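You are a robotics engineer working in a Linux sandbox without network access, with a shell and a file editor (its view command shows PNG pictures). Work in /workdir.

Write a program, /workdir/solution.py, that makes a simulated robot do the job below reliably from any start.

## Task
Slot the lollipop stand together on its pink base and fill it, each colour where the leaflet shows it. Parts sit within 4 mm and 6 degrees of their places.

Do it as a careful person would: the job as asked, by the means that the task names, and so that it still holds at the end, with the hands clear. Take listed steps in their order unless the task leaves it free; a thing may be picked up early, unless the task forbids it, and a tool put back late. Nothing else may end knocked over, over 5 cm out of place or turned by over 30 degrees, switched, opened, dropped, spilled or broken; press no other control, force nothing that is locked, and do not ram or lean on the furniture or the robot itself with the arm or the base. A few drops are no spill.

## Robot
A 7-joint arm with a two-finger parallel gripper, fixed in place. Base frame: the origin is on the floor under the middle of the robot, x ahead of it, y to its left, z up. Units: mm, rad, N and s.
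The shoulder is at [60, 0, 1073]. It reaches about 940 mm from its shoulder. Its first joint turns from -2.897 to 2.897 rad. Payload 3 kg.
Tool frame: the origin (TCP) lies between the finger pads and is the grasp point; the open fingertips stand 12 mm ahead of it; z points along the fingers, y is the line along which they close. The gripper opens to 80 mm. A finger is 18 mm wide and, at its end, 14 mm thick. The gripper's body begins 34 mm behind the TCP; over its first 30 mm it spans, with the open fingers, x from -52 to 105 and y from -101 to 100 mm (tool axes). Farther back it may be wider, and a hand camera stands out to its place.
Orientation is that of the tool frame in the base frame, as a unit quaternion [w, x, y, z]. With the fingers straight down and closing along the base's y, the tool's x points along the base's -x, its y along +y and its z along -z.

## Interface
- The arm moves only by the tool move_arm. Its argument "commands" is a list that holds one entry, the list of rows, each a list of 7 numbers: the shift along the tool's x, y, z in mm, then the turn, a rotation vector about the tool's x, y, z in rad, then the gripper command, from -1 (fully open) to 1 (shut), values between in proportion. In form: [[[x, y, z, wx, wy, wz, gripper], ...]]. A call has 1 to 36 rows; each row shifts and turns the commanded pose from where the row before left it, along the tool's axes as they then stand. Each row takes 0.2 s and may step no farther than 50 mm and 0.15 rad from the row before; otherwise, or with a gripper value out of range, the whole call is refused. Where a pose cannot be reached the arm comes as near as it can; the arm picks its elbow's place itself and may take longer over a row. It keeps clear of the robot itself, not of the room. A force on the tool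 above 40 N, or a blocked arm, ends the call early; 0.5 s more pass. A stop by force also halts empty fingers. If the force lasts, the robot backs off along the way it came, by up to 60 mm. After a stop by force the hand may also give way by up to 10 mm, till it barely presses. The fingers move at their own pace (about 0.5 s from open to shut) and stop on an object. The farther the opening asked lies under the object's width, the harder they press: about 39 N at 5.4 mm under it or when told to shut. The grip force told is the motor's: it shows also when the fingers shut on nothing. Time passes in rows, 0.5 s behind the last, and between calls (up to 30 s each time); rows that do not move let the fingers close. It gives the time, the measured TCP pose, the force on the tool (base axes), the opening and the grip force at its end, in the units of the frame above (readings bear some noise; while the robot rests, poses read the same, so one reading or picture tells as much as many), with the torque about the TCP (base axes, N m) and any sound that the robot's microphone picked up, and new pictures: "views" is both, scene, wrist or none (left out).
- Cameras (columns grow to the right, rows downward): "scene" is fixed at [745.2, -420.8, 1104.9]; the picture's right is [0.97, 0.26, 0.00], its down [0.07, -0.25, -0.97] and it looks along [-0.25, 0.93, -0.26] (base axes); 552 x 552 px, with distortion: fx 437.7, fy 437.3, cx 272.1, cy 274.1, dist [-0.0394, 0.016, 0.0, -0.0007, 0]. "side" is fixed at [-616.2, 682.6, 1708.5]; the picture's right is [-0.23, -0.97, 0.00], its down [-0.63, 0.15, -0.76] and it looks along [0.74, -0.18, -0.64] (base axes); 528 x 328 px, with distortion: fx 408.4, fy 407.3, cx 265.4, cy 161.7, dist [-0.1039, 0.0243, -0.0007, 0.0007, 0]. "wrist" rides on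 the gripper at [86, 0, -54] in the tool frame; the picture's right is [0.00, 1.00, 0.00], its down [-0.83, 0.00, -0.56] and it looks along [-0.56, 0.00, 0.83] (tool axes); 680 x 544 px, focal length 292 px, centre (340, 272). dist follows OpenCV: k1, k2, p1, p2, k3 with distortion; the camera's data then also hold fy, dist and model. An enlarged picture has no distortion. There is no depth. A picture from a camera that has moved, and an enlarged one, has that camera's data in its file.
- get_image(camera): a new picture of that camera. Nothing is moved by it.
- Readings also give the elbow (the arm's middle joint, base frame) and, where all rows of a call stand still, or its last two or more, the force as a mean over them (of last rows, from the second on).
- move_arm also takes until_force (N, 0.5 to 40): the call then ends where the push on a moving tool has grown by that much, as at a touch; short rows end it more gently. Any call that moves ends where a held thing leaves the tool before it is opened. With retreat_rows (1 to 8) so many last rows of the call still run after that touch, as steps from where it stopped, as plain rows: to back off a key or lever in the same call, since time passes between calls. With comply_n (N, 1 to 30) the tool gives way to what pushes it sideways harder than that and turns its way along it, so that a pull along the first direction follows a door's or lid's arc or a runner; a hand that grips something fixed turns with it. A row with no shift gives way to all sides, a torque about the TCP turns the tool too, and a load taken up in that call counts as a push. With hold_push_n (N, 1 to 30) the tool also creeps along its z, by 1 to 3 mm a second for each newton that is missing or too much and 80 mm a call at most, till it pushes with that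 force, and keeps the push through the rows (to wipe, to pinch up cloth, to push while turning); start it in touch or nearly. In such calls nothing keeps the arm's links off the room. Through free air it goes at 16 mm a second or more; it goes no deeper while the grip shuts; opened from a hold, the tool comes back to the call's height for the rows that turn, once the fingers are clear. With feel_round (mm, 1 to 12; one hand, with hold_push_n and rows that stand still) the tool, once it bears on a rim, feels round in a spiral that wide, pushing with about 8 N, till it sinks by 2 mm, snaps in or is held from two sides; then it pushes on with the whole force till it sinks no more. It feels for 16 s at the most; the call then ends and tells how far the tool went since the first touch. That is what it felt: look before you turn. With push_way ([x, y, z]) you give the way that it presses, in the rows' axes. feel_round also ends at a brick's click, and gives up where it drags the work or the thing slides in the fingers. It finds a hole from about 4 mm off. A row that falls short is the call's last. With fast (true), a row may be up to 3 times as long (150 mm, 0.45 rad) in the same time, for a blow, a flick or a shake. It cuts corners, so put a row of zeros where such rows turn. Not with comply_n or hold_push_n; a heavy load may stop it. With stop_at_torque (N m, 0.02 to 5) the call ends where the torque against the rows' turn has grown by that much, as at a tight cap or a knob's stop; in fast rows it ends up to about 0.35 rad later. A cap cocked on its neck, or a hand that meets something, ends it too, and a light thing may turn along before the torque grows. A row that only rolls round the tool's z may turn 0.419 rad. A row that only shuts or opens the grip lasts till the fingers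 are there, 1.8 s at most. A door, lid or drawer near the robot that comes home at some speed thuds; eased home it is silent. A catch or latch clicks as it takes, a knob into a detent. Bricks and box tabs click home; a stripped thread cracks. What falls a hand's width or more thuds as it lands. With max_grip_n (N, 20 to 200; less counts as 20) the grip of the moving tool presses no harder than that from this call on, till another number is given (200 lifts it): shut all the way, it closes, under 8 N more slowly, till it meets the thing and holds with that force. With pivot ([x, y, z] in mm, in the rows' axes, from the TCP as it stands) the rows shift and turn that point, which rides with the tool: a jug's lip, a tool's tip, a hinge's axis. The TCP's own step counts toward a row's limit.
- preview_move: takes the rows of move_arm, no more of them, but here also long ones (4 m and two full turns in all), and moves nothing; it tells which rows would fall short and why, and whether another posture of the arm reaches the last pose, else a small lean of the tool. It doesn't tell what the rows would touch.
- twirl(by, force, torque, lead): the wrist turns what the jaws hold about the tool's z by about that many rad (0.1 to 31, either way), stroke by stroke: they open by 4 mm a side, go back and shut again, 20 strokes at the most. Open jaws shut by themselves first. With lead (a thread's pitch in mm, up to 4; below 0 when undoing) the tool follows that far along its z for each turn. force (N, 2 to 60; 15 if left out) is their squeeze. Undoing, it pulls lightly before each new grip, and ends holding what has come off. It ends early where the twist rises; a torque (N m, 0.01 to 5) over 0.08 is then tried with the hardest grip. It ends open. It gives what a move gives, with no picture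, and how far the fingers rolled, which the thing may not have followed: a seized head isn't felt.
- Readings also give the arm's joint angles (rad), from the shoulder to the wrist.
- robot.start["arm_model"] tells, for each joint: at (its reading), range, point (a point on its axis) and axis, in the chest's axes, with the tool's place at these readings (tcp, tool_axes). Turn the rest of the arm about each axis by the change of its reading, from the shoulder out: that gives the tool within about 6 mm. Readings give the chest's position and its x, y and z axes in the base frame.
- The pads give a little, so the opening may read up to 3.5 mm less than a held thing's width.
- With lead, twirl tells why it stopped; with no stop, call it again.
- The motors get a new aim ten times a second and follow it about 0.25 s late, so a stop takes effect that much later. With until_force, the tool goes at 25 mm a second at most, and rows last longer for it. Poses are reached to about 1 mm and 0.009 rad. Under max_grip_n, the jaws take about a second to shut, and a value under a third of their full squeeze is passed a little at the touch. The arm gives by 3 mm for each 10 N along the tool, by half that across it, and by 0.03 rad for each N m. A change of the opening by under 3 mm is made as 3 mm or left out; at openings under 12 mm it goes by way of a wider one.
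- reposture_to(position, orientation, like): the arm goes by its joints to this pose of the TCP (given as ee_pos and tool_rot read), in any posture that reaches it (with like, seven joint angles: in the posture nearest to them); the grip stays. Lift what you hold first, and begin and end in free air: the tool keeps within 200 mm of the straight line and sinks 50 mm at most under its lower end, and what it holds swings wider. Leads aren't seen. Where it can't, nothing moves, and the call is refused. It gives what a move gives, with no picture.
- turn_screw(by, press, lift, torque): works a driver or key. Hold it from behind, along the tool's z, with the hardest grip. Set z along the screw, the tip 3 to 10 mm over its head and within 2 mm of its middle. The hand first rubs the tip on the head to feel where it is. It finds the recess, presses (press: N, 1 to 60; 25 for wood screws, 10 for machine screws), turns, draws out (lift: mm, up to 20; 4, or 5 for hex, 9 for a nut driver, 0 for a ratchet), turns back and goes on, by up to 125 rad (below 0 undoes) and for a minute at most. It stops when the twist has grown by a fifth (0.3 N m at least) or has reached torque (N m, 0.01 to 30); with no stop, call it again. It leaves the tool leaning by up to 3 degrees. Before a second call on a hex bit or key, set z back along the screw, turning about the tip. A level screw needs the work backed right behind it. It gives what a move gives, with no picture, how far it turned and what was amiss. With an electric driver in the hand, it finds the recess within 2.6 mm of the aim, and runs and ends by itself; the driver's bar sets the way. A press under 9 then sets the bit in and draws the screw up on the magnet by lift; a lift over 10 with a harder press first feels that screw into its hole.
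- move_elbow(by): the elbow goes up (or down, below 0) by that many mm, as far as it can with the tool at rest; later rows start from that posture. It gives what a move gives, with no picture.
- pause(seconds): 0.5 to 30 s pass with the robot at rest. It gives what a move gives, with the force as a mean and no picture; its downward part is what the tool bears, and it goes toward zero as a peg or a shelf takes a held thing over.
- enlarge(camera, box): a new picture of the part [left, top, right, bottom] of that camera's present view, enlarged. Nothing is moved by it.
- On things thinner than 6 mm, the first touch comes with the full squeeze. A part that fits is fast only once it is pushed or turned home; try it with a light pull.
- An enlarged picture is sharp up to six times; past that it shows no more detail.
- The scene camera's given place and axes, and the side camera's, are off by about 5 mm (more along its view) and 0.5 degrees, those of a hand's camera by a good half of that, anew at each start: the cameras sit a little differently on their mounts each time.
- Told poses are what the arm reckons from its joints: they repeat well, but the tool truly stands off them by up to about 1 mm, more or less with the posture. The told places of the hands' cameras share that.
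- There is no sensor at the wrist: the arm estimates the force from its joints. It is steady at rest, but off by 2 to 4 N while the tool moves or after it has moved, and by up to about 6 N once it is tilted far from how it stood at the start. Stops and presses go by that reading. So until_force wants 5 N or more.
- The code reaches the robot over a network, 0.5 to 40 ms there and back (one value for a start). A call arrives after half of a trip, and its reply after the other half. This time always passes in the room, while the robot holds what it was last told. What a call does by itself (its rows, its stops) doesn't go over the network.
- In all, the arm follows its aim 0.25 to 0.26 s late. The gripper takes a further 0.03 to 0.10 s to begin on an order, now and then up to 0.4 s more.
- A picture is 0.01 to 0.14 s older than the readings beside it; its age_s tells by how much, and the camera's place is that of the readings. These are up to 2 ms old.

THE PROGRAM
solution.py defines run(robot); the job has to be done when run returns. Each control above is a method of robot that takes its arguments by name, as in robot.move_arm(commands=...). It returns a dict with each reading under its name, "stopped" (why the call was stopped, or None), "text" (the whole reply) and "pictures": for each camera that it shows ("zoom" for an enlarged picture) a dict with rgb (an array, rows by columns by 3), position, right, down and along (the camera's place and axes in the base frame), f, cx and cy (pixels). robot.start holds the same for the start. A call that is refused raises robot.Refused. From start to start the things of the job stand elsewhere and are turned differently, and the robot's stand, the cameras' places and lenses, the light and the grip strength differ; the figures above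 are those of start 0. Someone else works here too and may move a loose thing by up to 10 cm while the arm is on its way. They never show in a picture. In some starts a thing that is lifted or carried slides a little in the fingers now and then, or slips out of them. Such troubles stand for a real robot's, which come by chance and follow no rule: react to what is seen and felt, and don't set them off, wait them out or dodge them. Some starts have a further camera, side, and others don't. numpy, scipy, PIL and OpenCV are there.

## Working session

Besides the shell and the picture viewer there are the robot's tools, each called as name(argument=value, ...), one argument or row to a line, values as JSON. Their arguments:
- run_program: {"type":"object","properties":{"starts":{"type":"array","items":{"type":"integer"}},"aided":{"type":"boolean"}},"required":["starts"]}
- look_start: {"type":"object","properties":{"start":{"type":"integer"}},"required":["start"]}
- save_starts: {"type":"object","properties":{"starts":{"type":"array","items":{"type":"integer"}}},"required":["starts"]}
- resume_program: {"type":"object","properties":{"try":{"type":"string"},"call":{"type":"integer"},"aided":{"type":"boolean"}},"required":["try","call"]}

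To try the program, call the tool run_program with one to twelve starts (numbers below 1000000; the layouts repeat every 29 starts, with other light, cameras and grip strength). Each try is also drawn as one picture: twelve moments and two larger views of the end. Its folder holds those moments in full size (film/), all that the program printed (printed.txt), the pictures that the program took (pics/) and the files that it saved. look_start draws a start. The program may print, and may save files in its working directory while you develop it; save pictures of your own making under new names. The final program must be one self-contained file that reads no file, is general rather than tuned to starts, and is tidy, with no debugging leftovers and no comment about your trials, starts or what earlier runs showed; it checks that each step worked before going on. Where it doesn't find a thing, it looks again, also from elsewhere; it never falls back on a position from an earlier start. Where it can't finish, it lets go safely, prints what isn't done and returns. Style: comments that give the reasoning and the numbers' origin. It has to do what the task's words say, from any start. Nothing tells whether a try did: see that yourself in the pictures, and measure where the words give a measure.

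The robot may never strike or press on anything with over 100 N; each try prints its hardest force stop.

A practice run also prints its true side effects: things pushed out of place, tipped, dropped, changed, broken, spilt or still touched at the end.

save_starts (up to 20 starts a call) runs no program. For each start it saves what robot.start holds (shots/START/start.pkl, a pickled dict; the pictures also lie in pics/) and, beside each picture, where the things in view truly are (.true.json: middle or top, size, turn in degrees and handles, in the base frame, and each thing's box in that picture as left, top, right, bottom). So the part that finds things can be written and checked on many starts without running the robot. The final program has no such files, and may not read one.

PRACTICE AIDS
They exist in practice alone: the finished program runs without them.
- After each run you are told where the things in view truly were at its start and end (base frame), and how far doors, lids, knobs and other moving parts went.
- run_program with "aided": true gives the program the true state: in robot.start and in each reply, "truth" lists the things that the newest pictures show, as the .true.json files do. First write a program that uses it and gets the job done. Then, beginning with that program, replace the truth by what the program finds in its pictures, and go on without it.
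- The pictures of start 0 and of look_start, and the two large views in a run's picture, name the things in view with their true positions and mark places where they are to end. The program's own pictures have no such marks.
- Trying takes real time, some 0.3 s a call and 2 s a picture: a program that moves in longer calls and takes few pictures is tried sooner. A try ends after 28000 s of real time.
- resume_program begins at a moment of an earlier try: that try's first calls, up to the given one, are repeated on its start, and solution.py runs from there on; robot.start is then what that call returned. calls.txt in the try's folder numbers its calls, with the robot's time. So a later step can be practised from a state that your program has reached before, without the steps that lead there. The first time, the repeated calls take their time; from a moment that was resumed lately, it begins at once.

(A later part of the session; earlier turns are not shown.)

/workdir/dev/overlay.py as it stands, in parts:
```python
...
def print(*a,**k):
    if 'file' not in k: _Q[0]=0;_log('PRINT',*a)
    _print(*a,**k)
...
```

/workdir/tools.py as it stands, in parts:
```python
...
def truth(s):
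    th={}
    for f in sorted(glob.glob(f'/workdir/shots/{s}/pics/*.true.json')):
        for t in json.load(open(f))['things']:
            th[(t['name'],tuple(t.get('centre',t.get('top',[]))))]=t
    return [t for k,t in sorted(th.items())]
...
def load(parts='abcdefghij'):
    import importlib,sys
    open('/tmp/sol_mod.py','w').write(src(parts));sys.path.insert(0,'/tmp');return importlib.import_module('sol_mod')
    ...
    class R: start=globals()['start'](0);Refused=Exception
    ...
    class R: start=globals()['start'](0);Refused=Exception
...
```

```bash
cd /workdir && sed -n 330,570p src/i_job.py; cat dev/overlay.py; cat mk.sh
```

```text
        """Goes down until something is felt, and tells how high over its place each foot then is."""
        self.move(raised(self.arm.aim, -self.misfit(self.goal_of(place))[:, 2].mean() - 6), step=2, until_force=TOUCH)
        self.sight()
        return self.misfit(self.goal_of(place))[:, 2]

    def seat(self, place):
        drop, view = self.bring_over(self.stand.due(place))
        if not drop:
            raise Retry(f"the grip does not suit the {place.name}")
        self.fit_stand([view])
        for aside in (0, 1, -1, 2, -2):  # along the line of sight, where a picture tells least
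            self.hover(place, aside * place.shape.play)
            heights = self.lower(place)
            if -4 < heights.max() < place.shape.home:
                break
            self.move(raised(self.arm.aim, place.shape.entry + 4 - heights.min()))
        else:
            self.move(raised(self.arm.aim, drop.rise - place.shape.entry))
            raise Retry(f"the {place.name} does not go in")
        tool = raised(self.arm.tool, 0.3)
        if isinstance(place.shape, Lollipop):  # it is leant back by most of its play, so as not to topple at random
            pivot = shift((self.held.pose @ FULCRUM)[:3, 3])
            leaning = (self.base.pose @ turn(-3.2 * DEG * X))[:3, 2]
            tool = pivot @ swing(self.held.pose[:3, 2], leaning) @ inv(pivot) @ tool
        self.move(tool, step=2)
        place.thing = self.held
        self.release(drop.gap)
        place.thing.pose = nearest_alike(place.shape, place.thing.pose, self.stand.due(place))
        self.check_seat(place)

    def check_seat(self, place):
        views = [self.arm.look()]
        if not (self.stand.fit(views, self.scene) and self.stand.sits(place, views, self.scene)):
            self.inspect()

    def straighten_lollipop(self, place):
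        """Rolls a lollipop along its row to the middle of its hole, between fingers that close to just its width."""
        planner, along, lean = self.planner([place.thing]), self.base.pose[:3, 0], self.stand.lean(place)
        tools = tools_round(place.thing.pose[:3, 3] - lean[0] / 2 * along, heading(along), range(0, 61, 12))
        tools += [tool @ turn(roll * DEG * X) for tool in tools for roll in (-30, -15, 15, 30)]  # for a far hole
        reach = cheapest(planner.for_arm(planner.for_hand(backed(tool, BALL_AHEAD), BALL_WIDTH + abs(lean[0]), 0,
                                                          10 - 10 * abs(tool[:3, 1] @ along)), self.arm.posture)
                         for tool in tools if abs(tool[:3, 1] @ along) > 0.85)[0]
        if reach.cost >= IMPOSSIBLE:
            return
        self.arm.set_fingers(reach.gap)
        self.travel(reach.empty)
        self.fit_stand([self.arm.look()])
        self.move(reach.tool, step=5, until_force=TOUCH)
        lean[0] *= -0.15  # a little past the middle, since the tip stays behind in its corner
        ball = self.stand.opening(place)[:3, 3] + self.base.pose[:3, :2] @ lean
        self.move(self.arm.aim @ shift(carry(inv(self.arm.tool), ball) * Y), step=2)
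        self.arm.set_fingers(2 * BALL_RADIUS + 0.3)
        self.arm.set_fingers(reach.gap - 4)
        self.move(backed(reach.tool), step=8)
        self.check_seat(place)

    def straighten_side(self, place):
        """Stands a side up between the fingers. They stop 2 mm short of it, since letting go of a grip can tip it."""
        due, planner, reaches = self.stand.due(place), self.planner(), []
        for angle, roll, lean in itertools.product((0, 180), range(-30, 31, 15), range(-48, 49, 16)):
            slant = np.sin(abs(roll) * DEG)  # a far side is reached only with the fingers slanting across it
            pads = (due @ shift(POST_X, 0, SIDE_HEIGHT - 11 - 12 * slant) @ turn(angle * DEG * Z) @ DOWN
                    @ turn(roll * DEG * X) @ turn(lean * DEG * Y))
            reach = planner.for_hand(backed(pads, 3), 30 + 50 * slant, 0, (lean / 30) ** 2 + 6 * slant)
            reaches.append(planner.for_arm(reach, self.arm.posture))
        reach = cheapest(reaches)[0]
        if reach.cost >= IMPOSSIBLE:
            return
        self.arm.set_fingers(reach.gap)
        self.travel(reach.empty)
        self.move(reach.tool, step=5, until_force=TOUCH)
        x, y, z = np.abs(due[:3, 1] @ reach.tool[:3, :3])
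        self.arm.set_fingers((10 + 18 * (x + z)) / y)  # leaves 10 mm between the nearest corners of the 18 mm pads
        self.arm.robot.pause(seconds=1)
        self.arm.set_fingers(reach.gap)
        self.move(backed(reach.tool))
        self.fit_stand([self.arm.look()])

    def straighten_frame(self, place):
        """Once the card joins the sides, they lean as one. The shut fingers push the card's end back to its place."""
        card = self.stand.due(self.stand.card)
        out = card[:3, 0] * np.sign(place.thing.pose[:3, 2] @ card[:3, 0])
        corner, planner = carry(card, CARD_HEIGHT * Z) + 108 * out, self.planner()
        reaches = []
        for angle, roll, lean in itertools.product((0, 180), range(-45, 46, 15), range(0, 46, 15)):
            face = shift(corner + 25 * out) @ turn(heading(out) * Z) @ turn(lean * DEG * Y) @ turn(roll * DEG * X)
            tool = face @ shift(9 * X) @ turn(angle * DEG * Z) @ DOWN  # 25 mm out is twice as far as the card can lean
            reaches.append(planner.for_arm(planner.for_hand(tool, 0, 0, (roll / 30) ** 2 + (lean / 30) ** 2),
                                           self.arm.posture))
        reach = cheapest(reaches)[0]
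        if reach.cost < IMPOSSIBLE:
            self.arm.set_fingers(0)
            self.travel(reach.empty)
            for tool in (reach.tool, shift(-24 * out) @ reach.tool, reach.tool):
                self.move(tool, step=2.5, until_force=TOUCH)
            self.move(backed(reach.tool))
            self.inspect()

    # The steps -------------------------------------------------------------------------------------------------------

    def push_out(self, thing):
        """Slides or rolls a lollipop away from what keeps the fingers off it, if that can be done."""
        reach, stroke = self.planner([thing]).pushing(thing)
        if reach.cost < IMPOSSIBLE:
            self.approach(thing, reach)
            self.move(shift(stroke) @ self.arm.aim, step=2.5, until_force=TOUCH)
            self.move(shift(-3 * unit(stroke)) @ self.arm.aim)
            self.move(backed(self.arm.aim))
            raise self.lost(thing, "had to be pushed into the open")

    def lay_elsewhere(self, thing, place):
        """Lays a thing where it can be taken when its place's turn has come. False if no way to do so is found."""
        planner = self.planner([thing])
        picks = cheapest(map(planner.for_arm, planner.picks(thing, grips_to_shift(thing))))[:12] or [Reach()]
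        if picks[0].cost > AWKWARD + 1 and isinstance(thing.shape, Lollipop) and place.pushes_left:
            place.pushes_left -= 1
            self.push_out(thing)
        pick, spot = planner.shifting(thing, picks, self.stand.due(place),
                                      self.planner([thing], self.stand.coming(place)))
        if spot is not None:
            self.take(thing, pick)
            self.put_down(spot)
        return spot is not None

    def clear_the_way(self):
        """Goes through the job in thought. What the growing stand would put out of reach is laid elsewhere now."""
        used = []
        for place in self.stand.empty():
            goal, coming = self.stand.due(place), self.stand.coming(place)
            costs = {thing: self.planner([thing, *used], coming).fitting(thing, goal).cost
                     for thing in self.loose(place.shape) if thing not in used}
            for thing in sorted(costs, key=costs.get)[:1]:
                used.append(thing)
                if costs[thing] > AWKWARD:
                    self.lay_elsewhere(thing, place)
        self.way_is_clear = True

    def fill(self, place):
        picks = {thing: self.planner([thing]).fitting(thing, self.stand.due(place))
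                 for thing in self.loose(place.shape)}
        thing = min(picks, key=lambda thing: picks[thing].cost, default=None)
        if picks and picks[thing].cost < IMPOSSIBLE:
            self.take(thing, picks[thing])
            self.seat(place)
        elif not any(self.lay_elsewhere(thing, place) for thing in picks):
            why = f"the {place.shape.name} cannot be {'reached' if picks else 'found'}"
            if place.searches_left:
                place.searches_left -= 1
                for thing in picks:  # it may only have been seen wrongly
                    self.scene.things.remove(thing)
                raise Retry(why)
            self.stand.put_off(place, why)

    def inspect(self):
        """Looks at the stand from all round. A part that bears others sits right if they do."""
        self.arm.set_fingers(80)
        views = self.look_round(self.base.middle)
        self.fit_stand(views)
        filled, self.unseen = [place for place in self.stand.places if place.thing], []
        for place in [place for place in filled if not any(place in other.bearers for other in filled)]:
            sits = self.stand.sits(place, views, self.scene)
            if sits is None:  # from further in front, the card hides less
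                in_front = place.thing.middle - 80 * self.base.pose[:3, 1]
                sits = self.stand.sits(place, views + self.look_round(in_front), self.scene)
            if sits is None:
                self.unseen.append(place)
            elif not sits:
                place.thing = None
                raise Retry(f"the {place.name} does not sit right", *views)

    def step(self):
        if self.held:
            self.put_down()
        elif not self.stand:
            self.survey()
        elif self.trouble:
            self.look_again()
        elif self.stand.to_straighten():
            place = self.stand.to_straighten()[0]
            place.nudges_left -= 1
            if place.shape is not SIDE:
                self.straighten_lollipop(place)
            elif self.stand.card.thing:
                self.straighten_frame(place)
            else:
                self.straighten_side(place)
        elif not self.way_is_clear:
            self.clear_the_way()
        elif self.stand.empty():
            self.fill(self.stand.empty()[0])
        else:
            self.inspect()
            self.approved = not self.stand.to_straighten()

    def do(self):
        fewest, steps = np.inf, 0
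        while not self.approved:
            try:
                self.step()
            except Retry as trouble:
                print("Trying again:", trouble)
                self.trouble = trouble
                self.arm.kinematics.failed += self.to_blame
            steps += 1
            if self.stand and len(self.stand.empty()) < fewest:
                fewest, steps, self.arm.kinematics.failed = len(self.stand.empty()), 0, []
            if steps > PATIENCE:
                raise Stuck("the same step keeps failing")

    def let_go(self):
        """Sets down what is held, by touch where it is if there is no better way, and takes the hand clear."""
        with contextlib.suppress(Retry, Stuck):
            if self.held:
                self.put_down()
        with contextlib.suppress(Retry):
            if self.held:
                lowest = carry(self.held.pose, self.held.shape.balls[:, :3])[:, 2].min()
                self.move(raised(self.arm.aim, self.scene.table_height - lowest), step=5, until_force=TOUCH)
                self.release(self.pick.gap)


def run(robot):
    job = Job(robot)
    try:
        job.do()
    except (Stuck, robot.Refused) as trouble:
        job.let_go()
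        print("Not finished:", trouble)
    for place in job.stand.places if job.stand else ():
        if not place.thing:
            print(f"The {place.name} is not in place.")
        elif place in job.unseen:
            print(f"The {place.name} could not be checked.")
        elif job.stand.leans(place):
            print(f"The {place.name} may lean too far.")


# ======== DEV OVERLAY ========
import pickle,time,traceback
np.set_printoptions(precision=1,suppress=True,linewidth=220)
_L=open('log.txt','w');_J=[None];_N=[0];_TR=[[]];_T=[0];_C=[0]
def _log(*a): print('%5.0f c%-3d'%(_T[0],_C[0]),*a,file=_L,flush=True)
def _wrap(cls,name,before=None,after=None):
    f=getattr(cls,name)
    def g(self,*a,**k):
        if before: before(self,*a,**k)
        r=f(self,*a,**k)
        if after: after(self,r,*a,**k)
        return r
    setattr(cls,name,g)
class _Rob:
    def __init__(s,r): s.r=r;s.start=r.start;s.Refused=r.Refused
    def __getattr__(s,n):
        def g(**k):
            _C[0]+=1
            try: r=getattr(s.r,n)(**k)
            except s.Refused as e: _log('REFUSED',n,e);raise
            _T[0]=r.get('time_s',_T[0])
            if r.get('truth') and r.get('pictures'): _TR[0]=r['truth']
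            ex={a:b for a,b in r.items() if a not in('stopped','text','time_s','ee_pos','tool_rot','force','ft_torque','opening','grip_force','joint angles','elbow','chest position','chest axes','pictures','truth','age_s') and 'mean' not in a and 'joints allow' not in a and a not in('taken','stops so far') and not a.startswith('stopped') and 'times; it' not in a}
            if r.get('stopped') or ex: _log('   !',n,(r.get('stopped') or '').replace('the force on the tool changed by as much as was asked','TOUCH').split('; the commanded')[0][:150],ex,r.get('force'),r.get('opening'))
            return r
        return g
_CEN={'base':[0,0,12],'side':[0,0,87.5],'rail':[0,0,11],'card':[0,0,46],'panel holder':[0,0,13],'drilled block':[0,0,14],'leaflet':[0,96,133]}
def _err(t):
    c=carry(t.pose,_CEN.get(t.shape.name,[0,0,-31.8]))
    e=[(c-x['centre'],x['tilt']) for x in _TR[0] if t.shape.name in x['name']]
    return min(e,key=lambda v:norm(v[0])) if e else ''
def _saw(self,v,pic):
    j=_J[0];_N[0]+=1;v.n=_N[0]
    pickle.dump(dict(pic={k:x for k,x in pic.items() if k!='rgb'},png=cv2.imencode('.png',pic['rgb'])[1],tool=self.tool,opening=self.opening,posture=self.posture,gains=self.camera.gains,offset=self.camera.offset,
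      things=[(t.shape.name,t.pose,t is j.held) for t in j.scene.things],h=j.scene.table_height,outline=j.scene.table_outline,truth=_TR[0]),open('v%03d.pkl'%v.n,'wb'))
_wrap(Arm,'view_of',after=_saw)
_wrap(Arm,'read',lambda s,r:setattr(s,'force',np.array(r['force'])))
_ft=fit_things;_Q=[0]
def fit_things(things,views,*a,**k):
    f=_ft(things,views,*a,**k)
    if not _Q[0]: _log('    fit',things[0].shape.name[:6],len(things),'v',[v.n for v in views],'sup %.2f col %.2f n %d'%(f.support,f.colour,f.samples),'d',Thing(things[0].shape,f.pose).middle-things[0].middle,turn_of(f.pose@inv(things[0].pose))/DEG,'err',*_err(Thing(things[0].shape,f.pose)))
    return f
def _q(v):
    def g(*a,**k): _Q[0]=v
    return g
def _fm(s,r,v): _Q[0]=0;_log('found',len(s.things),'missing',s.missing(),'cpu %.0f'%time.process_time())
_wrap(Scene,'find_missing',_q(1),_fm)
_wrap(Job,'survey',after=lambda s,r:_log('gains',s.arm.camera.gains*10,'cam',s.arm.camera.offset[:3,3],'table %.1f'%s.scene.table_height,[p.name[0] for p in s.stand.places[5:]]))
_wrap(Job,'take',lambda s,t,p:_log('TAKE',t.shape.name,t.pose[:3,3],'cost %.1f gap %d rise %d'%(p.cost,p.gap,p.rise),'z',p.tool[:3,2]*10,'cpu %.0f'%time.process_time()))
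_wrap(Job,'seat',lambda s,p:_log('SEAT',p.name))
_wrap(Job,'release',lambda s,*a:_log('RELEASE',s.arm.force))
_wrap(Job,'lay_elsewhere',lambda s,t,*a:_log('LAY',t.shape.name),lambda s,r,*a:_log('laid',r))
_wrap(Job,'straighten_side',lambda s,p:_log('STRAIGHTEN',p.name))
_wrap(Job,'straighten_lollipop',lambda s,p:_log('TOUCHUP',p.name,s.stand.lean(p),_err(p.thing)[1:]),lambda s,r,p:_log('TOUCHED',s.stand.lean(p),_err(p.thing)[1:]))
_wrap(Planner,'pushing',after=lambda s,r,t:_log('PUSH',t.shape.name,t.pose[:3,3],'cost %.1f'%r[0].cost,r[1]))
_wrap(Job,'look_again',lambda s,*a:_log('LOOK AGAIN'))
_wrap(Job,'hover',after=lambda s,g,p,h:_log('  hover',h,*(s.misfit(s.goal_of(p))@s.base.pose[:3,:3]),'F',s.arm.force))
_wrap(Job,'lower',after=lambda s,r,p,*a:_log('  lower',*(s.misfit(s.goal_of(p))@s.base.pose[:3,:3]),'F',s.arm.force@s.base.pose[:3,:3]))
def _sf(s,f,views,sc):
    _log('    stand v',[v.n for v in views],'share %.2f n %d'%(_LF[0].share,_LF[0].samples),'d',(s.base.pose-s.rest)[:3,3]@s.rest[:3,:3],*[f"{p.name[0]}{(p.thing.middle-Thing(p.shape,s.due(p)).middle)@s.rest[:3,:3]}t{(_err(p.thing) or '??')[1]}" for p in s.places[:4] if p.thing])
_LF=[None];_wrap(Fit,'__init__',after=lambda s,*a:_LF.__setitem__(0,s))
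_wrap(Stand,'fit',after=_sf)
_wrap(Arm,'reposture',lambda s,q,r:(r or np.abs(s.posture-q).max()>.7) and _log('   repost rise',r,(s.posture-q)*10,q*10),lambda s,_,q,r:r and _log('   reposted',s.short,(s.posture-q)*10))
_wrap(Job,'straighten_frame',lambda s,p:_log('FRAME',p.name))
_H=[None]
def _fh0(s,v,**k): _Q[0]=1;_H[0]=(s.hold,time.process_time());_FL.clear()
def _fh1(s,r,v,**k):
    _Q[0]=0;f=next((f for f in _FL if f.pose is s.held.pose),_FL[0])
    if not r: _log('    HELD NOT SEEN')
    _log('    held',s.held.shape.name[:6],'v',_N[0],'sup %.2f first %.2f/%d'%(f.support,_FL[0].support,len(_FL)),'slid',(s.hold@inv(_H[0][0]))[:3,3],turn_of(s.hold@inv(_H[0][0]))/DEG,'err',*_err(s.held),'op',s.arm.opening)
_FL=[];_wrap(Fit,'__init__',after=lambda s,*a:_FL.append(s))
_wrap(Job,'fit_held',_fh0,_fh1)
_wrap(Stand,'sits',after=lambda s,r,p,*a:r or _log('  NOT SITTING',p.name))
_wrap(Job,'inspect',lambda s:_log('INSPECT'))
_print=print
def print(*a,**k):
    if 'file' not in k: _Q[0]=0;_log('PRINT',*a)
    _print(*a,**k)
_wrap(Job,'__init__',after=lambda s,*a:_J.__setitem__(0,s))
_run=run
def run(robot):
    try: _run(_Rob(robot))
    except Exception as e: _log(traceback.format_exc());print('CRASH',repr(e)[:200])
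    finally:
        _log('END',[(t['name'].split()[0][:3],t['tilt']) for t in _TR[0] if t.get('centre',[0,0,0])[2]>790 and any(k in t['name'] for k in('lolli','rail','side','header'))])
        print('t',_T[0],'calls',_C[0],'pics',_N[0],'cpu %.0f'%time.process_time())
#!/bin/sh
cd /workdir; cat src/*.py > solution.py; [ "$1" = final ] || cat dev/overlay.py >> solution.py; python3 -m py_compile solution.py
```

```bash
cd /workdir && md5sum solution.py dev/final_v6.py && ls -d runs/0[4-6]* | tr '\n' ' ' && cat tools.py && ls runs/058_start4024 | head -5; ls runs/058_start4024 | tail -5
```

```text
5dbeae72e8cd1e964ba43ab43e79faf7  solution.py
5dbeae72e8cd1e964ba43ab43e79faf7  dev/final_v6.py
runs/040_start18 runs/040_start3 runs/041_start18 runs/041_start3 runs/042_start10 runs/042_start18 runs/042_start20 runs/042_start3 runs/043_start101 runs/043_start102 runs/043_start108 runs/043_start109 runs/043_start110 runs/043_start111 runs/043_start120 runs/043_start53 runs/043_start77 runs/043_start80 runs/043_start98 runs/043_start99 runs/044_start1001 runs/044_start1002 runs/044_start1003 runs/044_start1004 runs/044_start1005 runs/044_start1006 runs/044_start1007 runs/044_start1008 runs/044_start1009 runs/044_start1010 runs/044_start1011 runs/044_start1012 runs/045_start1004 runs/045_start1013 runs/045_start1014 runs/045_start1015 runs/046_start1015 runs/046_start1016 runs/046_start1017 runs/046_start1018 runs/046_start1019 runs/046_start1020 runs/046_start1021 runs/046_start1022 runs/046_start1023 runs/046_start1024 runs/046_start1025 runs/046_start1026 runs/047_start2001 runs/047_start2002 runs/047_start2003 runs/047_start2004 runs/047_start2005 runs/047_start2006 runs/047_start2007 runs/047_start2008 runs/047_start2009 runs/047_start2010 runs/047_start2011 runs/047_start2012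 runs/048_start2013 runs/048_start2014 runs/048_start2015 runs/048_start2016 runs/048_start2017 runs/048_start2018 runs/048_start2019 runs/048_start2020 runs/048_start2021 runs/048_start2022 runs/048_start2023 runs/048_start2024 runs/049_start2021 runs/049_start2025 runs/049_start2026 runs/049_start2027 runs/049_start2028 runs/049_start2029 runs/049_start3001 runs/049_start3002 runs/049_start3003 runs/049_start3004 runs/049_start3005 runs/049_start3006 runs/050_start3005 runs/051_start3005 runs/052_start4002 runs/052_start4003 runs/052_start4004 runs/052_start4005 runs/052_start4006 runs/052_start4007 runs/052_start4008 runs/052_start4009 runs/052_start4010 runs/052_start4011 runs/053_start4012 runs/053_start4013 runs/053_start4014 runs/053_start4015 runs/053_start4016 runs/053_start4017 runs/053_start4018 runs/053_start4019 runs/053_start4020 runs/054_start4021 runs/054_start4022 runs/054_start4023 runs/054_start4024 runs/054_start4025 runs/054_start4026 runs/054_start4027 runs/054_start4028 runs/054_start4029 runs/054_start4030 runs/055_start4024 runs/056_start4024 runs/057_start4014 runs/057_start4018 runs/057_start4024 runs/058_start4005 runs/058_start4024 runs/059_start4024 runs/060_start5017 runs/060_start5018 runs/060_start5019 runs/060_start5020 runs/060_start5021 runs/060_start5022 runs/060_start5023 runs/060_start5024 runs/060_start5025 runs/060_start5026 runs/061_start5017 runs/061_start5018 runs/061_start5020 runs/062_start5027 runs/062_start5028 runs/062_start5029 runs/062_start5030 runs/062_start5031 runs/062_start5032 runs/062_start5033 runs/062_start5034 runs/062_start5035 runs/062_start5036 runs/063_start5037 runs/063_start5038 runs/063_start5039 runs/063_start5040 runs/063_start5041 runs/063_start5042 runs/063_start5043 runs/063_start5044 runs/063_start5045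 import pickle,json,glob,numpy as np
def truth(s):
    th={}
    for f in sorted(glob.glob(f'/workdir/shots/{s}/pics/*.true.json')):
        for t in json.load(open(f))['things']:
            th[(t['name'],tuple(t.get('centre',t.get('top',[]))))]=t
    return [t for k,t in sorted(th.items())]
def start(s):
    return pickle.load(open(f'/workdir/shots/{s}/start.pkl','rb'))
def montage(files,out,cols=3,scale=1.0):
    import cv2
    ims=[cv2.imread(f) if isinstance(f,str) else f for f in files]
    ims=[cv2.resize(i,None,fx=scale,fy=scale,interpolation=cv2.INTER_AREA if scale<1 else cv2.INTER_CUBIC) if scale!=1 else i for i in ims]
    h=max(i.shape[0] for i in ims);w=max(i.shape[1] for i in ims)
    cols=min(cols,len(ims))
    W=np.zeros((h*((len(ims)+cols-1)//cols),w*cols,3),np.uint8)
    for k,i in enumerate(ims): W[(k//cols)*h:(k//cols)*h+i.shape[0],(k%cols)*w:(k%cols)*w+i.shape[1]]=i
    cv2.imwrite(out,W)
def proj(P,X):
    d=np.asarray(X,float)-P['position'];z=d@P['along']
    return np.stack([P['cx']+P['f']*(d@P['right'])/z,P['cy']+P['f']*(d@P['down'])/z],-1)
def rectify(P,o,a,b,ra,rb,k,grid=10):
    import cv2
    A,B=np.meshgrid(np.arange(ra[0],ra[1],1/k),np.arange(rb[1],rb[0],-1/k))
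    uv=(proj(P,o+A[...,None]*a+B[...,None]*b)-.5).astype(np.float32)
    im=cv2.remap(P['rgb'][...,::-1].copy(),uv[...,0],uv[...,1],cv2.INTER_CUBIC)
    if grid:
        ov=im.copy()
        for x in range(int(np.ceil(ra[0]/grid))*grid,int(ra[1]),grid):
            u=int(round((x-ra[0])*k));cv2.line(ov,(u,0),(u,im.shape[0]),(255,0,0),1)
            if x%(2*grid)==0:
                for t in(im,ov):cv2.putText(t,str(x),(u-8,10),0,.35,(0,255,255),1)
        for y in range(int(np.ceil(rb[0]/grid))*grid,int(rb[1]),grid):
            v=int(round((rb[1]-y)*k));cv2.line(ov,(0,v),(im.shape[1],v),(255,0,0),1)
            if y%(2*grid)==0:
                for t in(im,ov):cv2.putText(t,str(y),(0,v+3),0,.35,(0,255,255),1)
        im=cv2.addWeighted(im,.75,ov,.25,0)
    return im
def ld(f): return pickle.load(open(f,'rb'))
def src(parts='abcde'):
    return ''.join(open(f).read() for f in sorted(glob.glob('/workdir/src/*.py')) if f.split('/')[-1][0] in parts)
def load(parts='abcdefghij'):
    import importlib,sys
    open('/tmp/sol_mod.py','w').write(src(parts));sys.path.insert(0,'/tmp');return importlib.import_module('sol_mod')
def overlay(M,view,things,scale=1):
    import cv2
    im=cv2.resize(np.ascontiguousarray(view.raw[...,::-1]),None,fx=scale,fy=scale,interpolation=cv2.INTER_CUBIC)
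    for t in things:
        s=M.Sighting(view,t.shape,t.pose,M.boxes_of(things,[t]))
        for p,o in zip(s.pixels,s.on_outline): cv2.circle(im,tuple(np.int32(((p+.5)*scale-.5)*16)),14,(0,0,0) if o else (255,0,255),-1,cv2.LINE_AA,4)
    return im
def run_dir(s): return sorted(glob.glob(f'/workdir/runs/*_start{s}'))[-1] if '_' not in str(s) else f'/workdir/runs/{s}'
def logged(M,s,n):
    import cv2
    D=ld(f'{run_dir(s)}/v{n:03d}.pkl');cam=M.Camera();cam.gains,cam.offset=D['gains'],D['offset']
    v=M.View(dict(D['pic'],rgb=cv2.imdecode(D['png'],1)),cam,M.moved(D['tool'],[M.PALM]+M.finger_boxes(D['opening'])))
    sh={x.name:x for x in [M.BASE,M.SIDE,M.RAIL,M.CARD,M.HOLDER,M.BLOCK,M.LEAFLET,*M.LOLLIPOPS.values()]}
    th=[M.Thing(sh[a],p) for a,p,h in D['things']];D['held']=next((t for t,x in zip(th,D['things']) if x[2]),None)
    return v,th,D
def job_from(M,s,n):
    v,th,D=logged(M,s,n)
    class R: start=globals()['start'](0);Refused=Exception
    j=M.Job(R);j.scene.things=th;j.scene.table_height=D['h'];j.scene.table_outline=D['outline']
    j.arm.posture=D['posture'];j.arm.tool=j.arm.aim=D['tool'];j.arm.camera=v.camera;j.arm.opening=D['opening']
    j.stand=M.Stand(j.base,(['green','red','yellow'],['red','yellow','green']))
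    for p in j.stand.places:
        for t in j.scene.all(p.shape):
            if M.norm(t.middle-M.Thing(p.shape,j.stand.due(p)).middle)<10 and t is not D['held']: p.thing=t
    if D['held']: j.held=D['held'];j.hold=M.inv(D['tool'])@j.held.pose
    return j,v,D
def lib_job(M,s):
    D=ld('/workdir/dev/scenes.pkl')[s]
    class R: start=globals()['start'](0);Refused=Exception
    sh={x.name:x for x in [M.BASE,M.SIDE,M.RAIL,M.CARD,M.HOLDER,M.BLOCK,M.LEAFLET,*M.LOLLIPOPS.values()]}
    j=M.Job(R);j.scene.things=[M.Thing(sh[a],p) for a,p in D['things']];j.scene.table_height=D['h'];j.scene.table_outline=D['outline']
    j.stand=M.Stand(j.base,(['green','red','yellow'],['red','yellow','green']));return j
def pic_view(M,f,cam,opening=80):
    import cv2
    from scipy.spatial.transform import Rotation
    P=json.load(open(f)); P['rgb']=cv2.imread(f[:-4]+'png')[...,::-1].copy()
    v=M.View(P,cam)
    c2t=np.eye(4); c2t[:3,3]=[86,0,-54]; c2t[:3,:3]=Rotation.from_matrix(np.c_[[0,1,0],[-.8262,0,-.5635],[-.5635,0,.8262]]).as_matrix()
    v.tool=v.told@M.inv(c2t);v.screens=M.moved(v.tool,[M.PALM,*M.finger_boxes(opening)]); return v
calls.txt
film
film.png
log.txt
pics
v258.pkl
v259.pkl
v260.pkl
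v261.pkl
v262.pkl
```

```bash
cd /workdir && python3 - <<'E'
import glob,pickle
ds=[d for d in sorted(glob.glob('runs/*')) if glob.glob(d+'/v*.pkl')]
print([d[5:] for d in ds])
d=ds[-1]
f=sorted(glob.glob(d+'/v*.pkl'))[-1]
for t in pickle.load(open(f,'rb'))['truth']: print(t)
E
```

```text
['010_start18', '012_start18', '013_start18', '018_start18', '019_start1', '019_start18', '019_start2', '021_start1', '021_start18', '021_start2', '021_start3', '022_start1', '022_start18', '022_start3', '023_start0', '023_start18', '023_start3', '023_start4', '024_start4', '024_start5', '024_start6', '024_start7', '024_start8', '024_start9', '025_start10', '025_start11', '025_start12', '025_start13', '025_start14', '025_start15', '025_start4', '025_start6', '025_start7', '025_start9', '026_start11', '026_start12', '026_start15', '026_start16', '026_start17', '026_start19', '026_start20', '026_start6', '027_start1', '027_start15', '027_start18', '027_start2', '027_start21', '027_start22', '027_start23', '027_start24', '027_start25', '027_start26', '027_start27', '027_start6', '032_start11', '032_start16', '032_start22', '032_start28', '032_start30', '032_start35', '032_start38', '032_start41', '032_start43', '032_start46', '032_start48', '032_start52', '033_start45', '033_start51', '033_start57', '033_start67', '033_start75', '033_start91', '034_start104', '034_start116', '034_start44', '034_start53', '034_start56', '034_start69', '034_start70', '034_start77', '034_start79', '034_start80', '034_start82', '034_start86', '035_start10', '035_start14', '035_start18', '035_start20', '035_start3', '035_start7', '036_start10', '036_start14', '036_start20', '036_start3', '036_start7', '037_start10', '037_start14', '037_start18', '037_start20', '037_start3', '037_start7', '038_start10', '038_start18',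 '038_start20', '038_start3', '039_start10', '039_start18', '039_start20', '039_start3', '040_start18', '040_start3', '041_start18', '041_start3', '042_start10', '042_start18', '042_start20', '042_start3', '043_start101', '043_start102', '043_start108', '043_start109', '043_start110', '043_start111', '043_start120', '043_start53', '043_start77', '043_start80', '043_start98', '043_start99', '045_start1004', '045_start1013', '045_start1014', '045_start1015', '046_start1015', '046_start1016', '046_start1017', '046_start1018', '046_start1019', '046_start1020', '046_start1021', '046_start1022', '046_start1023', '046_start1024', '046_start1025', '046_start1026', '057_start4014', '057_start4018', '057_start4024', '058_start4005', '058_start4024', '061_start5017', '061_start5018', '061_start5020']
{'name': 'stand base', 'centre': [578.0, 456.0, 752.0], 'size': [236.0, 156.0, 24.0], 'yaw': -44.0, 'tilt': 0, 'foot_top_z': [740.0, 764.0]}
{'name': 'stepped side', 'centre': [512.0, 520.0, 837.0], 'size': [130.0, 6.0, 175.0], 'yaw': 46.0, 'tilt': 0, 'foot_top_z': [750.0, 925.0]}
{'name': 'stepped side', 'centre': [645.0, 393.0, 837.0], 'size': [130.0, 6.0, 175.0], 'yaw': 46.0, 'tilt': 0, 'foot_top_z': [750.0, 925.0]}
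{'name': 'drilled rail', 'centre': [583.0, 462.0, 841.0], 'size': [216.0, 30.0, 22.0], 'yaw': 136.0, 'tilt': 0, 'foot_top_z': [830.0, 852.0]}
{'name': 'drilled rail', 'centre': [550.0, 427.0, 796.0], 'size': [216.0, 30.0, 22.0], 'yaw': -44.0, 'tilt': 0, 'foot_top_z': [785.0, 807.0]}
{'name': 'header card', 'centre': [612.0, 491.0, 934.0], 'size': [216.0, 3.0, 92.0], 'yaw': 136.0, 'tilt': 0, 'foot_top_z': [888.0, 980.0]}
{'name': 'red lollipop', 'centre': [586.0, 464.0, 881.0], 'size': [27.0, 27.0, 90.0], 'yaw': -81.0, 'tilt': 5, 'foot_top_z': [835.0, 928.0]}
{'name': 'yellow lollipop', 'centre': [552.0, 429.0, 836.0], 'size': [27.0, 27.0, 90.0], 'yaw': -112.0, 'tilt': 5, 'foot_top_z': [790.0, 883.0]}
{'name': 'green lollipop', 'centre': [592.0, 390.0, 836.0], 'size': [27.0, 27.0, 90.0], 'yaw': 173.0, 'tilt': 4, 'foot_top_z': [790.0, 883.0]}
{'name': 'green lollipop', 'centre': [545.0, 502.0, 881.0], 'size': [27.0, 27.0, 90.0], 'yaw': 142.0, 'tilt': 5, 'foot_top_z': [835.0, 928.0]}
{'name': 'red lollipop', 'centre': [511.0, 468.0, 836.0], 'size': [27.0, 27.0, 90.0], 'yaw': 91.0, 'tilt': 3, 'foot_top_z': [790.0, 882.0]}
{'name': 'yellow lollipop', 'centre': [625.0, 426.0, 881.0], 'size': [27.0, 27.0, 90.0], 'yaw': 154.0, 'tilt': 5, 'foot_top_z': [835.0, 928.0]}
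{'name': 'drilled block', 'centre': [714.0, 219.0, 754.0], 'size': [180.0, 110.0, 28.0], 'yaw': -45.0, 'tilt': 0, 'foot_top_z': [740.0, 768.0]}
```

```bash
cd /workdir && cat > dev/offsets.py <<'E'
import glob,pickle,sys,numpy as np
np.set_printoptions(precision=2,suppress=True,linewidth=200)
A={}
pat=sys.argv[1:] or ['0[3-6]']
for d in sorted(sum((glob.glob(f'/workdir/runs/{p}*') for p in pat),[])):
    fs=sorted(glob.glob(d+'/v*.pkl'))
    if not fs: continue
    T=pickle.load(open(fs[-1],'rb'))['truth']
    g=lambda k:[np.r_[t['centre'],t['tilt']] for t in T if k in t['name'] and 'centre' in t]
    B,S,L,C,P=g('stand base'),g('stepped'),g('drilled rail'),g('header'),g('lolli')
    if not(len(B)==1 and len(S)==2 and len(L)==2 and C and C[0][2]>930 and len(P)==6): continue
    b=B[0]; dd=S[1][:2]-S[0][:2]; a=np.arctan2(dd[1],dd[0]); R=np.array([[np.cos(a),np.sin(a)],[-np.sin(a),np.cos(a)]])
    if (R@(C[0][:2]-b[:2]))[1]<0: R=-R
    loc=lambda p:R@(p[:2]-b[:2])
    for p in S: q=loc(p); A.setdefault('S',[]).append(q-[np.sign(q[0])*92,0])
    for p in L: A.setdefault('Lb' if p[2]>820 else 'Lf',[]).append(loc(p)-[0,6 if p[2]>820 else -42])
    A.setdefault('C',[]).append(loc(C[0])-[0,48])
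    for p in P:
        if p[2]<820: continue
        q=loc(p); e=q-[56*round(q[0]/56),6 if p[2]>860 else -42]
        A.setdefault('lol back-leaning' if e[1]>1.5 else 'lol other',[]).append(np.r_[e,np.linalg.norm(e),p[3]])
for k,v in A.items():
    v=np.array(v); print(k,len(v),'mean',v.mean(0),'sd',v.std(0),'max',np.abs(v).max(0))
E
python3 dev/offsets.py; python3 - <<'E'
import sys; sys.path.insert(0,'/workdir')
from tools import *
import os
for s in sorted(os.listdir('/workdir/shots')):
    if s.isdigit():
        for t in truth(s):
            if 'lolli' in t['name'] and t['centre'][2]>770: print(s,t['centre'],t['tilt'],t['yaw'])
E
cat start0/pics/000_scene.json | head -c 1500; ls start0/pics shots/0/pics; python3 -c "
import json;d=json.load(open('/workdir/shots/0/pics/000_scene.true.json'));print([k for k in d]);print([t['name'] for t in d['things']]); print({k:v for k,v in d.items() if k!='things'})"
```

```text
S 128 mean [-0.    0.65] sd [0.45 0.31] max [1.   1.41]
Lb 64 mean [0.07 1.22] sd [0.44 0.43] max [1.17 2.48]
Lf 64 mean [0.03 1.14] sd [0.55 0.59] max [1.32 2.4 ]
C 64 mean [0.02 0.66] sd [0.58 0.54] max [1.54 1.58]
lol back-leaning 356 mean [0.07 4.28 4.42 4.96] sd [1.1  0.6  0.61 0.48] max [3.9  5.58 6.21 7.  ]
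lol other 21 mean [-0.17 -1.78  2.53  4.86] sd [1.61 0.99 0.63 0.77] max [3.7  2.69 3.86 7.  ]
23 [667.0, 244.0, 793.0] 2 -45.0
33 [612.0, 326.0, 793.0] 5 -19.0
4 [612.0, 326.0, 793.0] 5 -19.0
400 [667.0, 244.0, 793.0] 2 -45.0
62 [612.0, 325.0, 793.0] 5 -19.0
{"position": [745.2, -420.8, 1104.9], "right": [0.9651, 0.262, 0.0], "down": [0.0673, -0.2481, -0.9664], "along": [-0.2532, 0.9326, -0.2571], "f": 437.7, "cx": 272.1, "cy": 274.1, "fy": 437.3, "dist": [-0.0394, 0.016, 0.0, -0.0007, 0], "model": "radial", "age_s": 0.106}shots/0/pics:
000_scene.json
000_scene.png
000_scene.true.json
000_side.json
000_side.png
000_side.true.json
000_wrist.json
000_wrist.png
000_wrist.true.json

start0/pics:
000_scene.json
000_scene.png
000_side.json
000_side.png
000_wrist.json
000_wrist.png
['time_s', 'things']
['stand base', 'stepped side', 'stepped side', 'drilled rail', 'drilled rail', 'header card', 'red lollipop', 'yellow lollipop', 'green lollipop', 'green lollipop', 'red lollipop', 'yellow lollipop', 'drilled block']
{'time_s': 0.0}
```

```bash
cd /workdir && grep -E "SEAT|hover|lower|stand v|RELEASE|TOUCH(UP|ED)|END" runs/061_start5020/log.txt | cut -c1-230 | head -90
```

```text
  101 c50  RELEASE [-1.  -1.3 -0.1]
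  136 c71  RELEASE [-0.8 -0.3 -0.1]
  173 c98  RELEASE [0.4 0.3 0.8]
  215 c124     stand v [29, 30, 31] share 0.98 n 948 d [-0.8  0.4 -1.7]
  265 c151 RELEASE [-0.7  0.4  0.5]
  290 c168 SEAT left side
  297 c174     stand v [43] share 1.00 n 116 d [-0.3 -0.7 -0.3]
  299 c176   hover 0.0 [-0.2 -0.4 18.7] [-0.1 -0.4 18.5] F [ 1.2  0.6 -0.7]
  303 c178   lower [-0.3 -0.3  0.7] [-0.1 -0.3  0.4] F [0.8 0.6 0.2]
  304 c179 RELEASE [1.2 0.1 0.1]
  309 c183     stand v [46] share 0.98 n 473 d [-0.2 -0.5 -0. ] l[ 4.6 -0.4 -0.2]t4
  324 c192     stand v [47] share 0.99 n 599 d [-0.2  0.1  0.3] l[-0.5 -0.2  0. ]t0
  336 c202 SEAT right side
  344 c208     stand v [51] share 0.99 n 250 d [-0.5 -0.4 -1. ] l[-0.3 -0.1 -0. ]t0
  349 c213   hover 0.0 [-0.3 -0.4 18.2] [ 0.2 -0.4 18.6] F [ 0.5  0.2 -0.4]
  353 c215   lower [ 0.1 -0.5  0.9] [ 0.5 -0.5  0.8] F [ 0.1 -0.6  0. ]
  354 c216 RELEASE [-0.2 -0.5 -0.4]
  358 c220     stand v [54] share 0.98 n 953 d [-0.1 -0.5 -0.6] l[-0.1 -0.2 -0. ]t0 r[-0.  -0.2 -0. ]t0
  381 c235 SEAT front rail
  385 c239     stand v [58] share 0.98 n 224 d [-1.1  0.   0. ] l[-0.  0. -0.]t0 r[ 1.2 -0.2 -0. ]t0
  388 c241     stand v [59] share 0.96 n 195 d [-0.9  0.3  0.1] l[-0.1 -0.6  0. ]t0 r[ 0.6 -0.4 -0. ]t0
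  389 c242   hover 0 [-0.3 -0.3 18.5] [-0.3  0.  18.2] F [ 0.7  0.5 -0.5]
  392 c244     stand v [60] share 0.97 n 173 d [-1.   0.5  0.2] l[-0.1 -0.8  0. ]t0 r[-0.1 -0.2  0. ]t0
  392 c244   lower [0.1 0.7 0.6] [ 0.1  0.2 -0.1] F [-0.4 -1.1  0.4]
  393 c245 RELEASE [-1.  -0.5  0.1]
  398 c249     stand v [61] share 0.99 n 820 d [-1.  0. -0.] l[-0.1 -0.3  0. ]t0 r[-0.  -0.1  0. ]t0 f[-0.1  0.3 -0. ]t0
  422 c265 SEAT back rail
  432 c274     stand v [65] share 0.98 n 498 d [-0.  -0.4 -0.5] l[-1.  -0.1 -0. ]t0 r[ 0.1 -0.2  0. ]t0 f[-0.3  0.1 -0.1]t0
  436 c276     stand v [66] share 0.97 n 264 d [ 0.6 -0.7  0.2] l[-1.3 -0.3 -0. ]t0 r[-0.9  0.1 -0. ]t0 f[-1.3  0.2 -0.4]t0
  438 c278   hover 0 [ 0.   0.9 18.5] [ 0.  -0.  18.5] F [ 0.1  0.1 -3.3]
  441 c280     stand v [67] share 0.93 n 286 d [ 0.  -1.  -0.2] l[ 0.5 -0.3 -0. ]t0 r[-0.7  0.3 -0. ]t0 f[-1.   0.4 -0.3]t0
  441 c280   lower [-1.1  0.7 -0.1] [-1.1 -0.  -0.1] F [-0.2 -0.5 -0.7]
  442 c281 RELEASE [-0.3 -0.3 -0.7]
  447 c285     stand v [68] share 0.94 n 1158 d [-0.5 -0.3 -0.3] l[-0.1 -0.2 -0. ]t0 r[0.1 0.  0. ]t0 f[-0.3  0.2 -0.1]t0 b[-0.2  0.3 -0.1]t0
  462 c298 SEAT header card
  478 c307     stand v [74] share 0.87 n 1186 d [-1. -0. -0.] l[ 0.2 -0.3 -0. ]t0 r[ 0.1 -0.  -0. ]t0 f[ 0.2  0.2 -0. ]t0 b[ 0.3  0.2 -0. ]t0
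  480 c309     stand v [75] share 0.90 n 1133 d [-0.8  0.1 -0. ] l[ 0.  -0.2 -0. ]t0 r[-0.  -0.1  0. ]t0 f[-0.1  0.2 -0. ]t0 b[0.  0.2 0. ]t0
  481 c310   hover 0 [-0.4  0.  41.1] [-0.4  0.6 41.8] F [ 1.1  0.4 -0.7]
  486 c312     stand v [76] share 0.95 n 1003 d [-0.9  0.3  0. ] l[-0.2 -0.2  0. ]t0 r[-0.1  0.   0. ]t0 f[-0.3  0.2 -0. ]t0 b[-0.2  0.3  0. ]t0
  486 c312   lower [-0.1 -0.3 -0.7] [-0.1  0.3 -1.9] F [ 0.5 -0.6  0.4]
  488 c313 RELEASE [ 0.  -0.7 -0.1]
  492 c317     stand v [77] share 0.89 n 1281 d [-0.8  0.3 -0. ] l[ 0.  -0.3 -0. ]t0 r[ 0.1  0.1 -0. ]t0 f[-0.1  0.2 -0. ]t0 b[ 0.1  0.1 -0. ]t0
  507 c330 SEAT yellow lollipop in the back rail
  518 c338     stand v [83] share 0.97 n 721 d [-0.8 -0.5 -0.2] l[-0.1 -0.3  0. ]t0 r[ 0.1 -0.   0. ]t0 f[-0.4  0.2  0. ]t0 b[0.  0.4 0. ]t0
  520 c342     stand v [86] share 0.96 n 811 d [-1.  -0.7 -0.3] l[ 0.1 -0.3  0. ]t0 r[ 0.1 -0.2 -0. ]t0 f[-0.4  0.2 -0. ]t0 b[0.1 0.5 0.1]t0
  522 c343   hover 0 [-0.4  0.1 22.4] F [-1.8 -1.2 -1.4]
  525 c347     stand v [89] share 0.97 n 840 d [-1.1 -0.5 -0.3] l[-0.1 -0.3  0. ]t0 r[-0.1 -0.2  0. ]t0 f[-0.6  0.3 -0.1]t0 b[-0.4  0.6  0. ]t0
  525 c347   lower [0.  0.2 1.8] F [-1.3 -1.2  1.1]
  527 c348 RELEASE [-1.9 -0.2 -1.7]
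  531 c352     stand v [92] share 0.94 n 1047 d [-0.7 -0.3 -0.1] l[-0.1 -0.4 -0. ]t0 r[ 0.1 -0.1 -0. ]t0 f[-0.4  0.2  0. ]t0 b[-0.2  0.3 -0. ]t0
  564 c372     stand v [93, 94, 95, 96] share 0.97 n 684 d [-0.1  0.4 -1.5] l[-0. -0.  0.]t0 r[ 0.3  0.  -0. ]t0 f[-0.1  0.4  0.1]t0 b[0.3 0.2 0.1]t0
  588 c387 SEAT red lollipop in the back rail
  606 c402     stand v [102] share 0.99 n 479 d [-1.3  0.4 -0.1] l[-0.1  0.   0. ]t0 r[ 0.1 -0.2 -0. ]t0 f[-0.5 -0.  -0. ]t0 b[-0.2  0.4  0.1]t0
  608 c406     stand v [105] share 0.98 n 496 d [-1.4  0.8  0.2] l[-0.3 -0.   0. ]t0 r[-0.1 -0.2 -0. ]t0 f[-0.5  0.1 -0.2]t0 b[-0.5  0.5 -0. ]t0
  608 c406   hover 0 [ 0.3  0.1 21.7] F [-2.6  1.5  0.4]
  611 c410     stand v [108] share 0.95 n 552 d [-1.4  0.  -0.6] l[-0.1 -0.   0. ]t0 r[ 0.3 -0.1 -0. ]t0 f[-0.2  0.2 -0. ]t0 b[-0.1  0.7  0.3]t0
  611 c410   lower [ 0.3 -1.3  2.3] F [-1.6  0.   1.5]
  612 c411 RELEASE [-1.2  1.1  0.2]
  617 c415     stand v [111] share 0.98 n 779 d [-1.3  0.9  0.2] l[-0.1 -0.2 -0. ]t0 r[-0.  -0.3 -0. ]t0 f[-0.1  0.3 -0.2]t0 b[-0.1  0.6 -0.2]t0
  636 c430 SEAT green lollipop in the back rail
  650 c441     stand v [117] share 0.95 n 439 d [-1.3  0.6  0.2] l[-0.1 -0.2 -0. ]t0 r[ 0.  -0.2 -0. ]t0 f[-0. -0. -0.]t0 b[-0.   0.7 -0.1]t0
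  652 c445     stand v [120] share 0.99 n 439 d [-1.2  0.6  0.2] l[-0.2 -0.4  0. ]t0 r[ 0.1  0.1 -0. ]t0 f[-0.  -0.1 -0. ]t0 b[-0.1  0.7 -0.2]t0
  652 c445   hover 0 [-0.1  0.1 22.2] F [-1.5  0.8  0.2]
  656 c449     stand v [123] share 0.98 n 493 d [-1.4  0.2 -0.3] l[-0.2 -0.  -0. ]t0 r[ 0.2  0.1 -0. ]t0 f[0.  0.2 0.1]t0 b[-0.   0.7  0.4]t0
  656 c449   lower [ 0.1 -1.2  2.3] F [-1.  -0.6  1.6]
  657 c450 RELEASE [-2.  -1.2  0.4]
  662 c454     stand v [126] share 0.97 n 760 d [-1.2  0.8 -0.4] l[-0.2 -0.2  0. ]t0 r[ 0.1 -0.2 -0. ]t0 f[-0.1  0.1  0.1]t0 b[-0.2  0.5  0.1]t0
  683 c471 SEAT green lollipop in the front rail
  694 c481     stand v [132] share 0.96 n 960 d [-1.2  0.4 -0.4] l[-0.  -0.2  0. ]t0 r[ 0.1 -0.  -0. ]t0 f[-0.1  0.4  0.1]t0 b[-0.1  0.5  0.3]t0
  696 c485     stand v [135] share 0.95 n 1006 d [-1.   0.5 -0.5] l[-0.1 -0.3  0. ]t0 r[ 0.1 -0.2  0. ]t0 f[-0.1  0.4  0.2]t0 b[-0.2  0.4  0.2]t0
  696 c485   hover 0 [ 0.1 -0.1 22.5] F [-1.7  0.3  0.5]
  699 c489     stand v [138] share 0.96 n 833 d [-1.1  0.5 -0.2] l[-0.  -0.4 -0. ]t0 r[-0.  -0.1 -0. ]t0 f[-0.2  0.5  0.1]t0 b[-0.3  0.4  0.5]t0
  699 c489   lower [ 0.8 -1.1  2. ] F [-1.6 -1.7  0.9]
  701 c490 RELEASE [-2.8 -1.3 -0.7]
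  706 c494     stand v [141] share 0.95 n 1058 d [-1.   0.4 -0.4] l[-0.2 -0.3  0. ]t0 r[-0.1 -0.2  0. ]t0 f[-0.4  0.3  0.1]t0 b[-0.5  0.3  0.2]t0
  723 c507 SEAT yellow lollipop in the front rail
  734 c516     stand v [147] share 0.97 n 860 d [-1.2  0.6 -0.2] l[ 0.  -0.2  0. ]t0 r[ 0.1 -0.2  0. ]t0 f[-0.3  0.7 -0.1]t0 b[-0.   0.7  0.1]t0
  736 c520     stand v [150] share 0.94 n 905 d [-1.5  0.5 -0.4] l[-0.1 -0.3  0. ]t0 r[ 0.1 -0.2  0. ]t0 f[-0.3  0.7  0. ]t0 b[-0.1  0.5  0.1]t0
  738 c521   hover 0 [ 0.   0.1 22.1] F [-0.7  0.2  0.1]
  741 c525     stand v [153] share 0.96 n 746 d [-1.5  0.2 -0.2] l[-0.2 -0.1  0. ]t0 r[ 0.1 -0.  -0. ]t0 f[-0.4  0.9  0.1]t0 b[-0.3  0.7  0.5]t0
  741 c525   lower [-0.5 -0.4  2.1] F [-1.6 -1.2  1.3]
  743 c526 RELEASE [-2.2 -0.2 -1.1]
  748 c530     stand v [156] share 0.96 n 1024 d [-1.3  0.7  0.1] l[-0.1 -0.3  0. ]t0 r[ 0.  -0.2  0. ]t0 f[-0.5  0.5 -0. ]t0 b[-0.1  0.5  0.2]t0
  766 c545 SEAT red lollipop in the front rail
  780 c556     stand v [162] share 0.96 n 742 d [-2.   0.8 -0.4] l[-0.1 -0.1  0. ]t0 r[ 0.  -0.1  0. ]t0 f[-0.5  0.5  0.1]t0 b[-0.2  0.4  0.3]t0
  782 c560     stand v [165] share 0.95 n 840 d [-2.7  0.7 -0.2] l[-0.1 -0.2  0. ]t0 r[-0.  -0.1  0. ]t0 f[-0.5  0.5  0.2]t0 b[-0.3  0.3  0.2]t0
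  782 c560   hover 0 [ 0.2 -0.1 21.7] F [-1.3  1.3  0.5]
  785 c564     stand v [168] share 0.93 n 735 d [-1.5  0.9  0.2] l[-0.3 -0.2 -0. ]t0 r[-0.1 -0.2 -0. ]t0 f[-0.7  0.5  0.1]t0 b[-0.6  0.2  0.2]t0
  785 c564   lower [-1.  -0.6  2.1] F [-1.  -0.3  3. ]
  787 c565 RELEASE [-1.8 -0.6  0.9]
```

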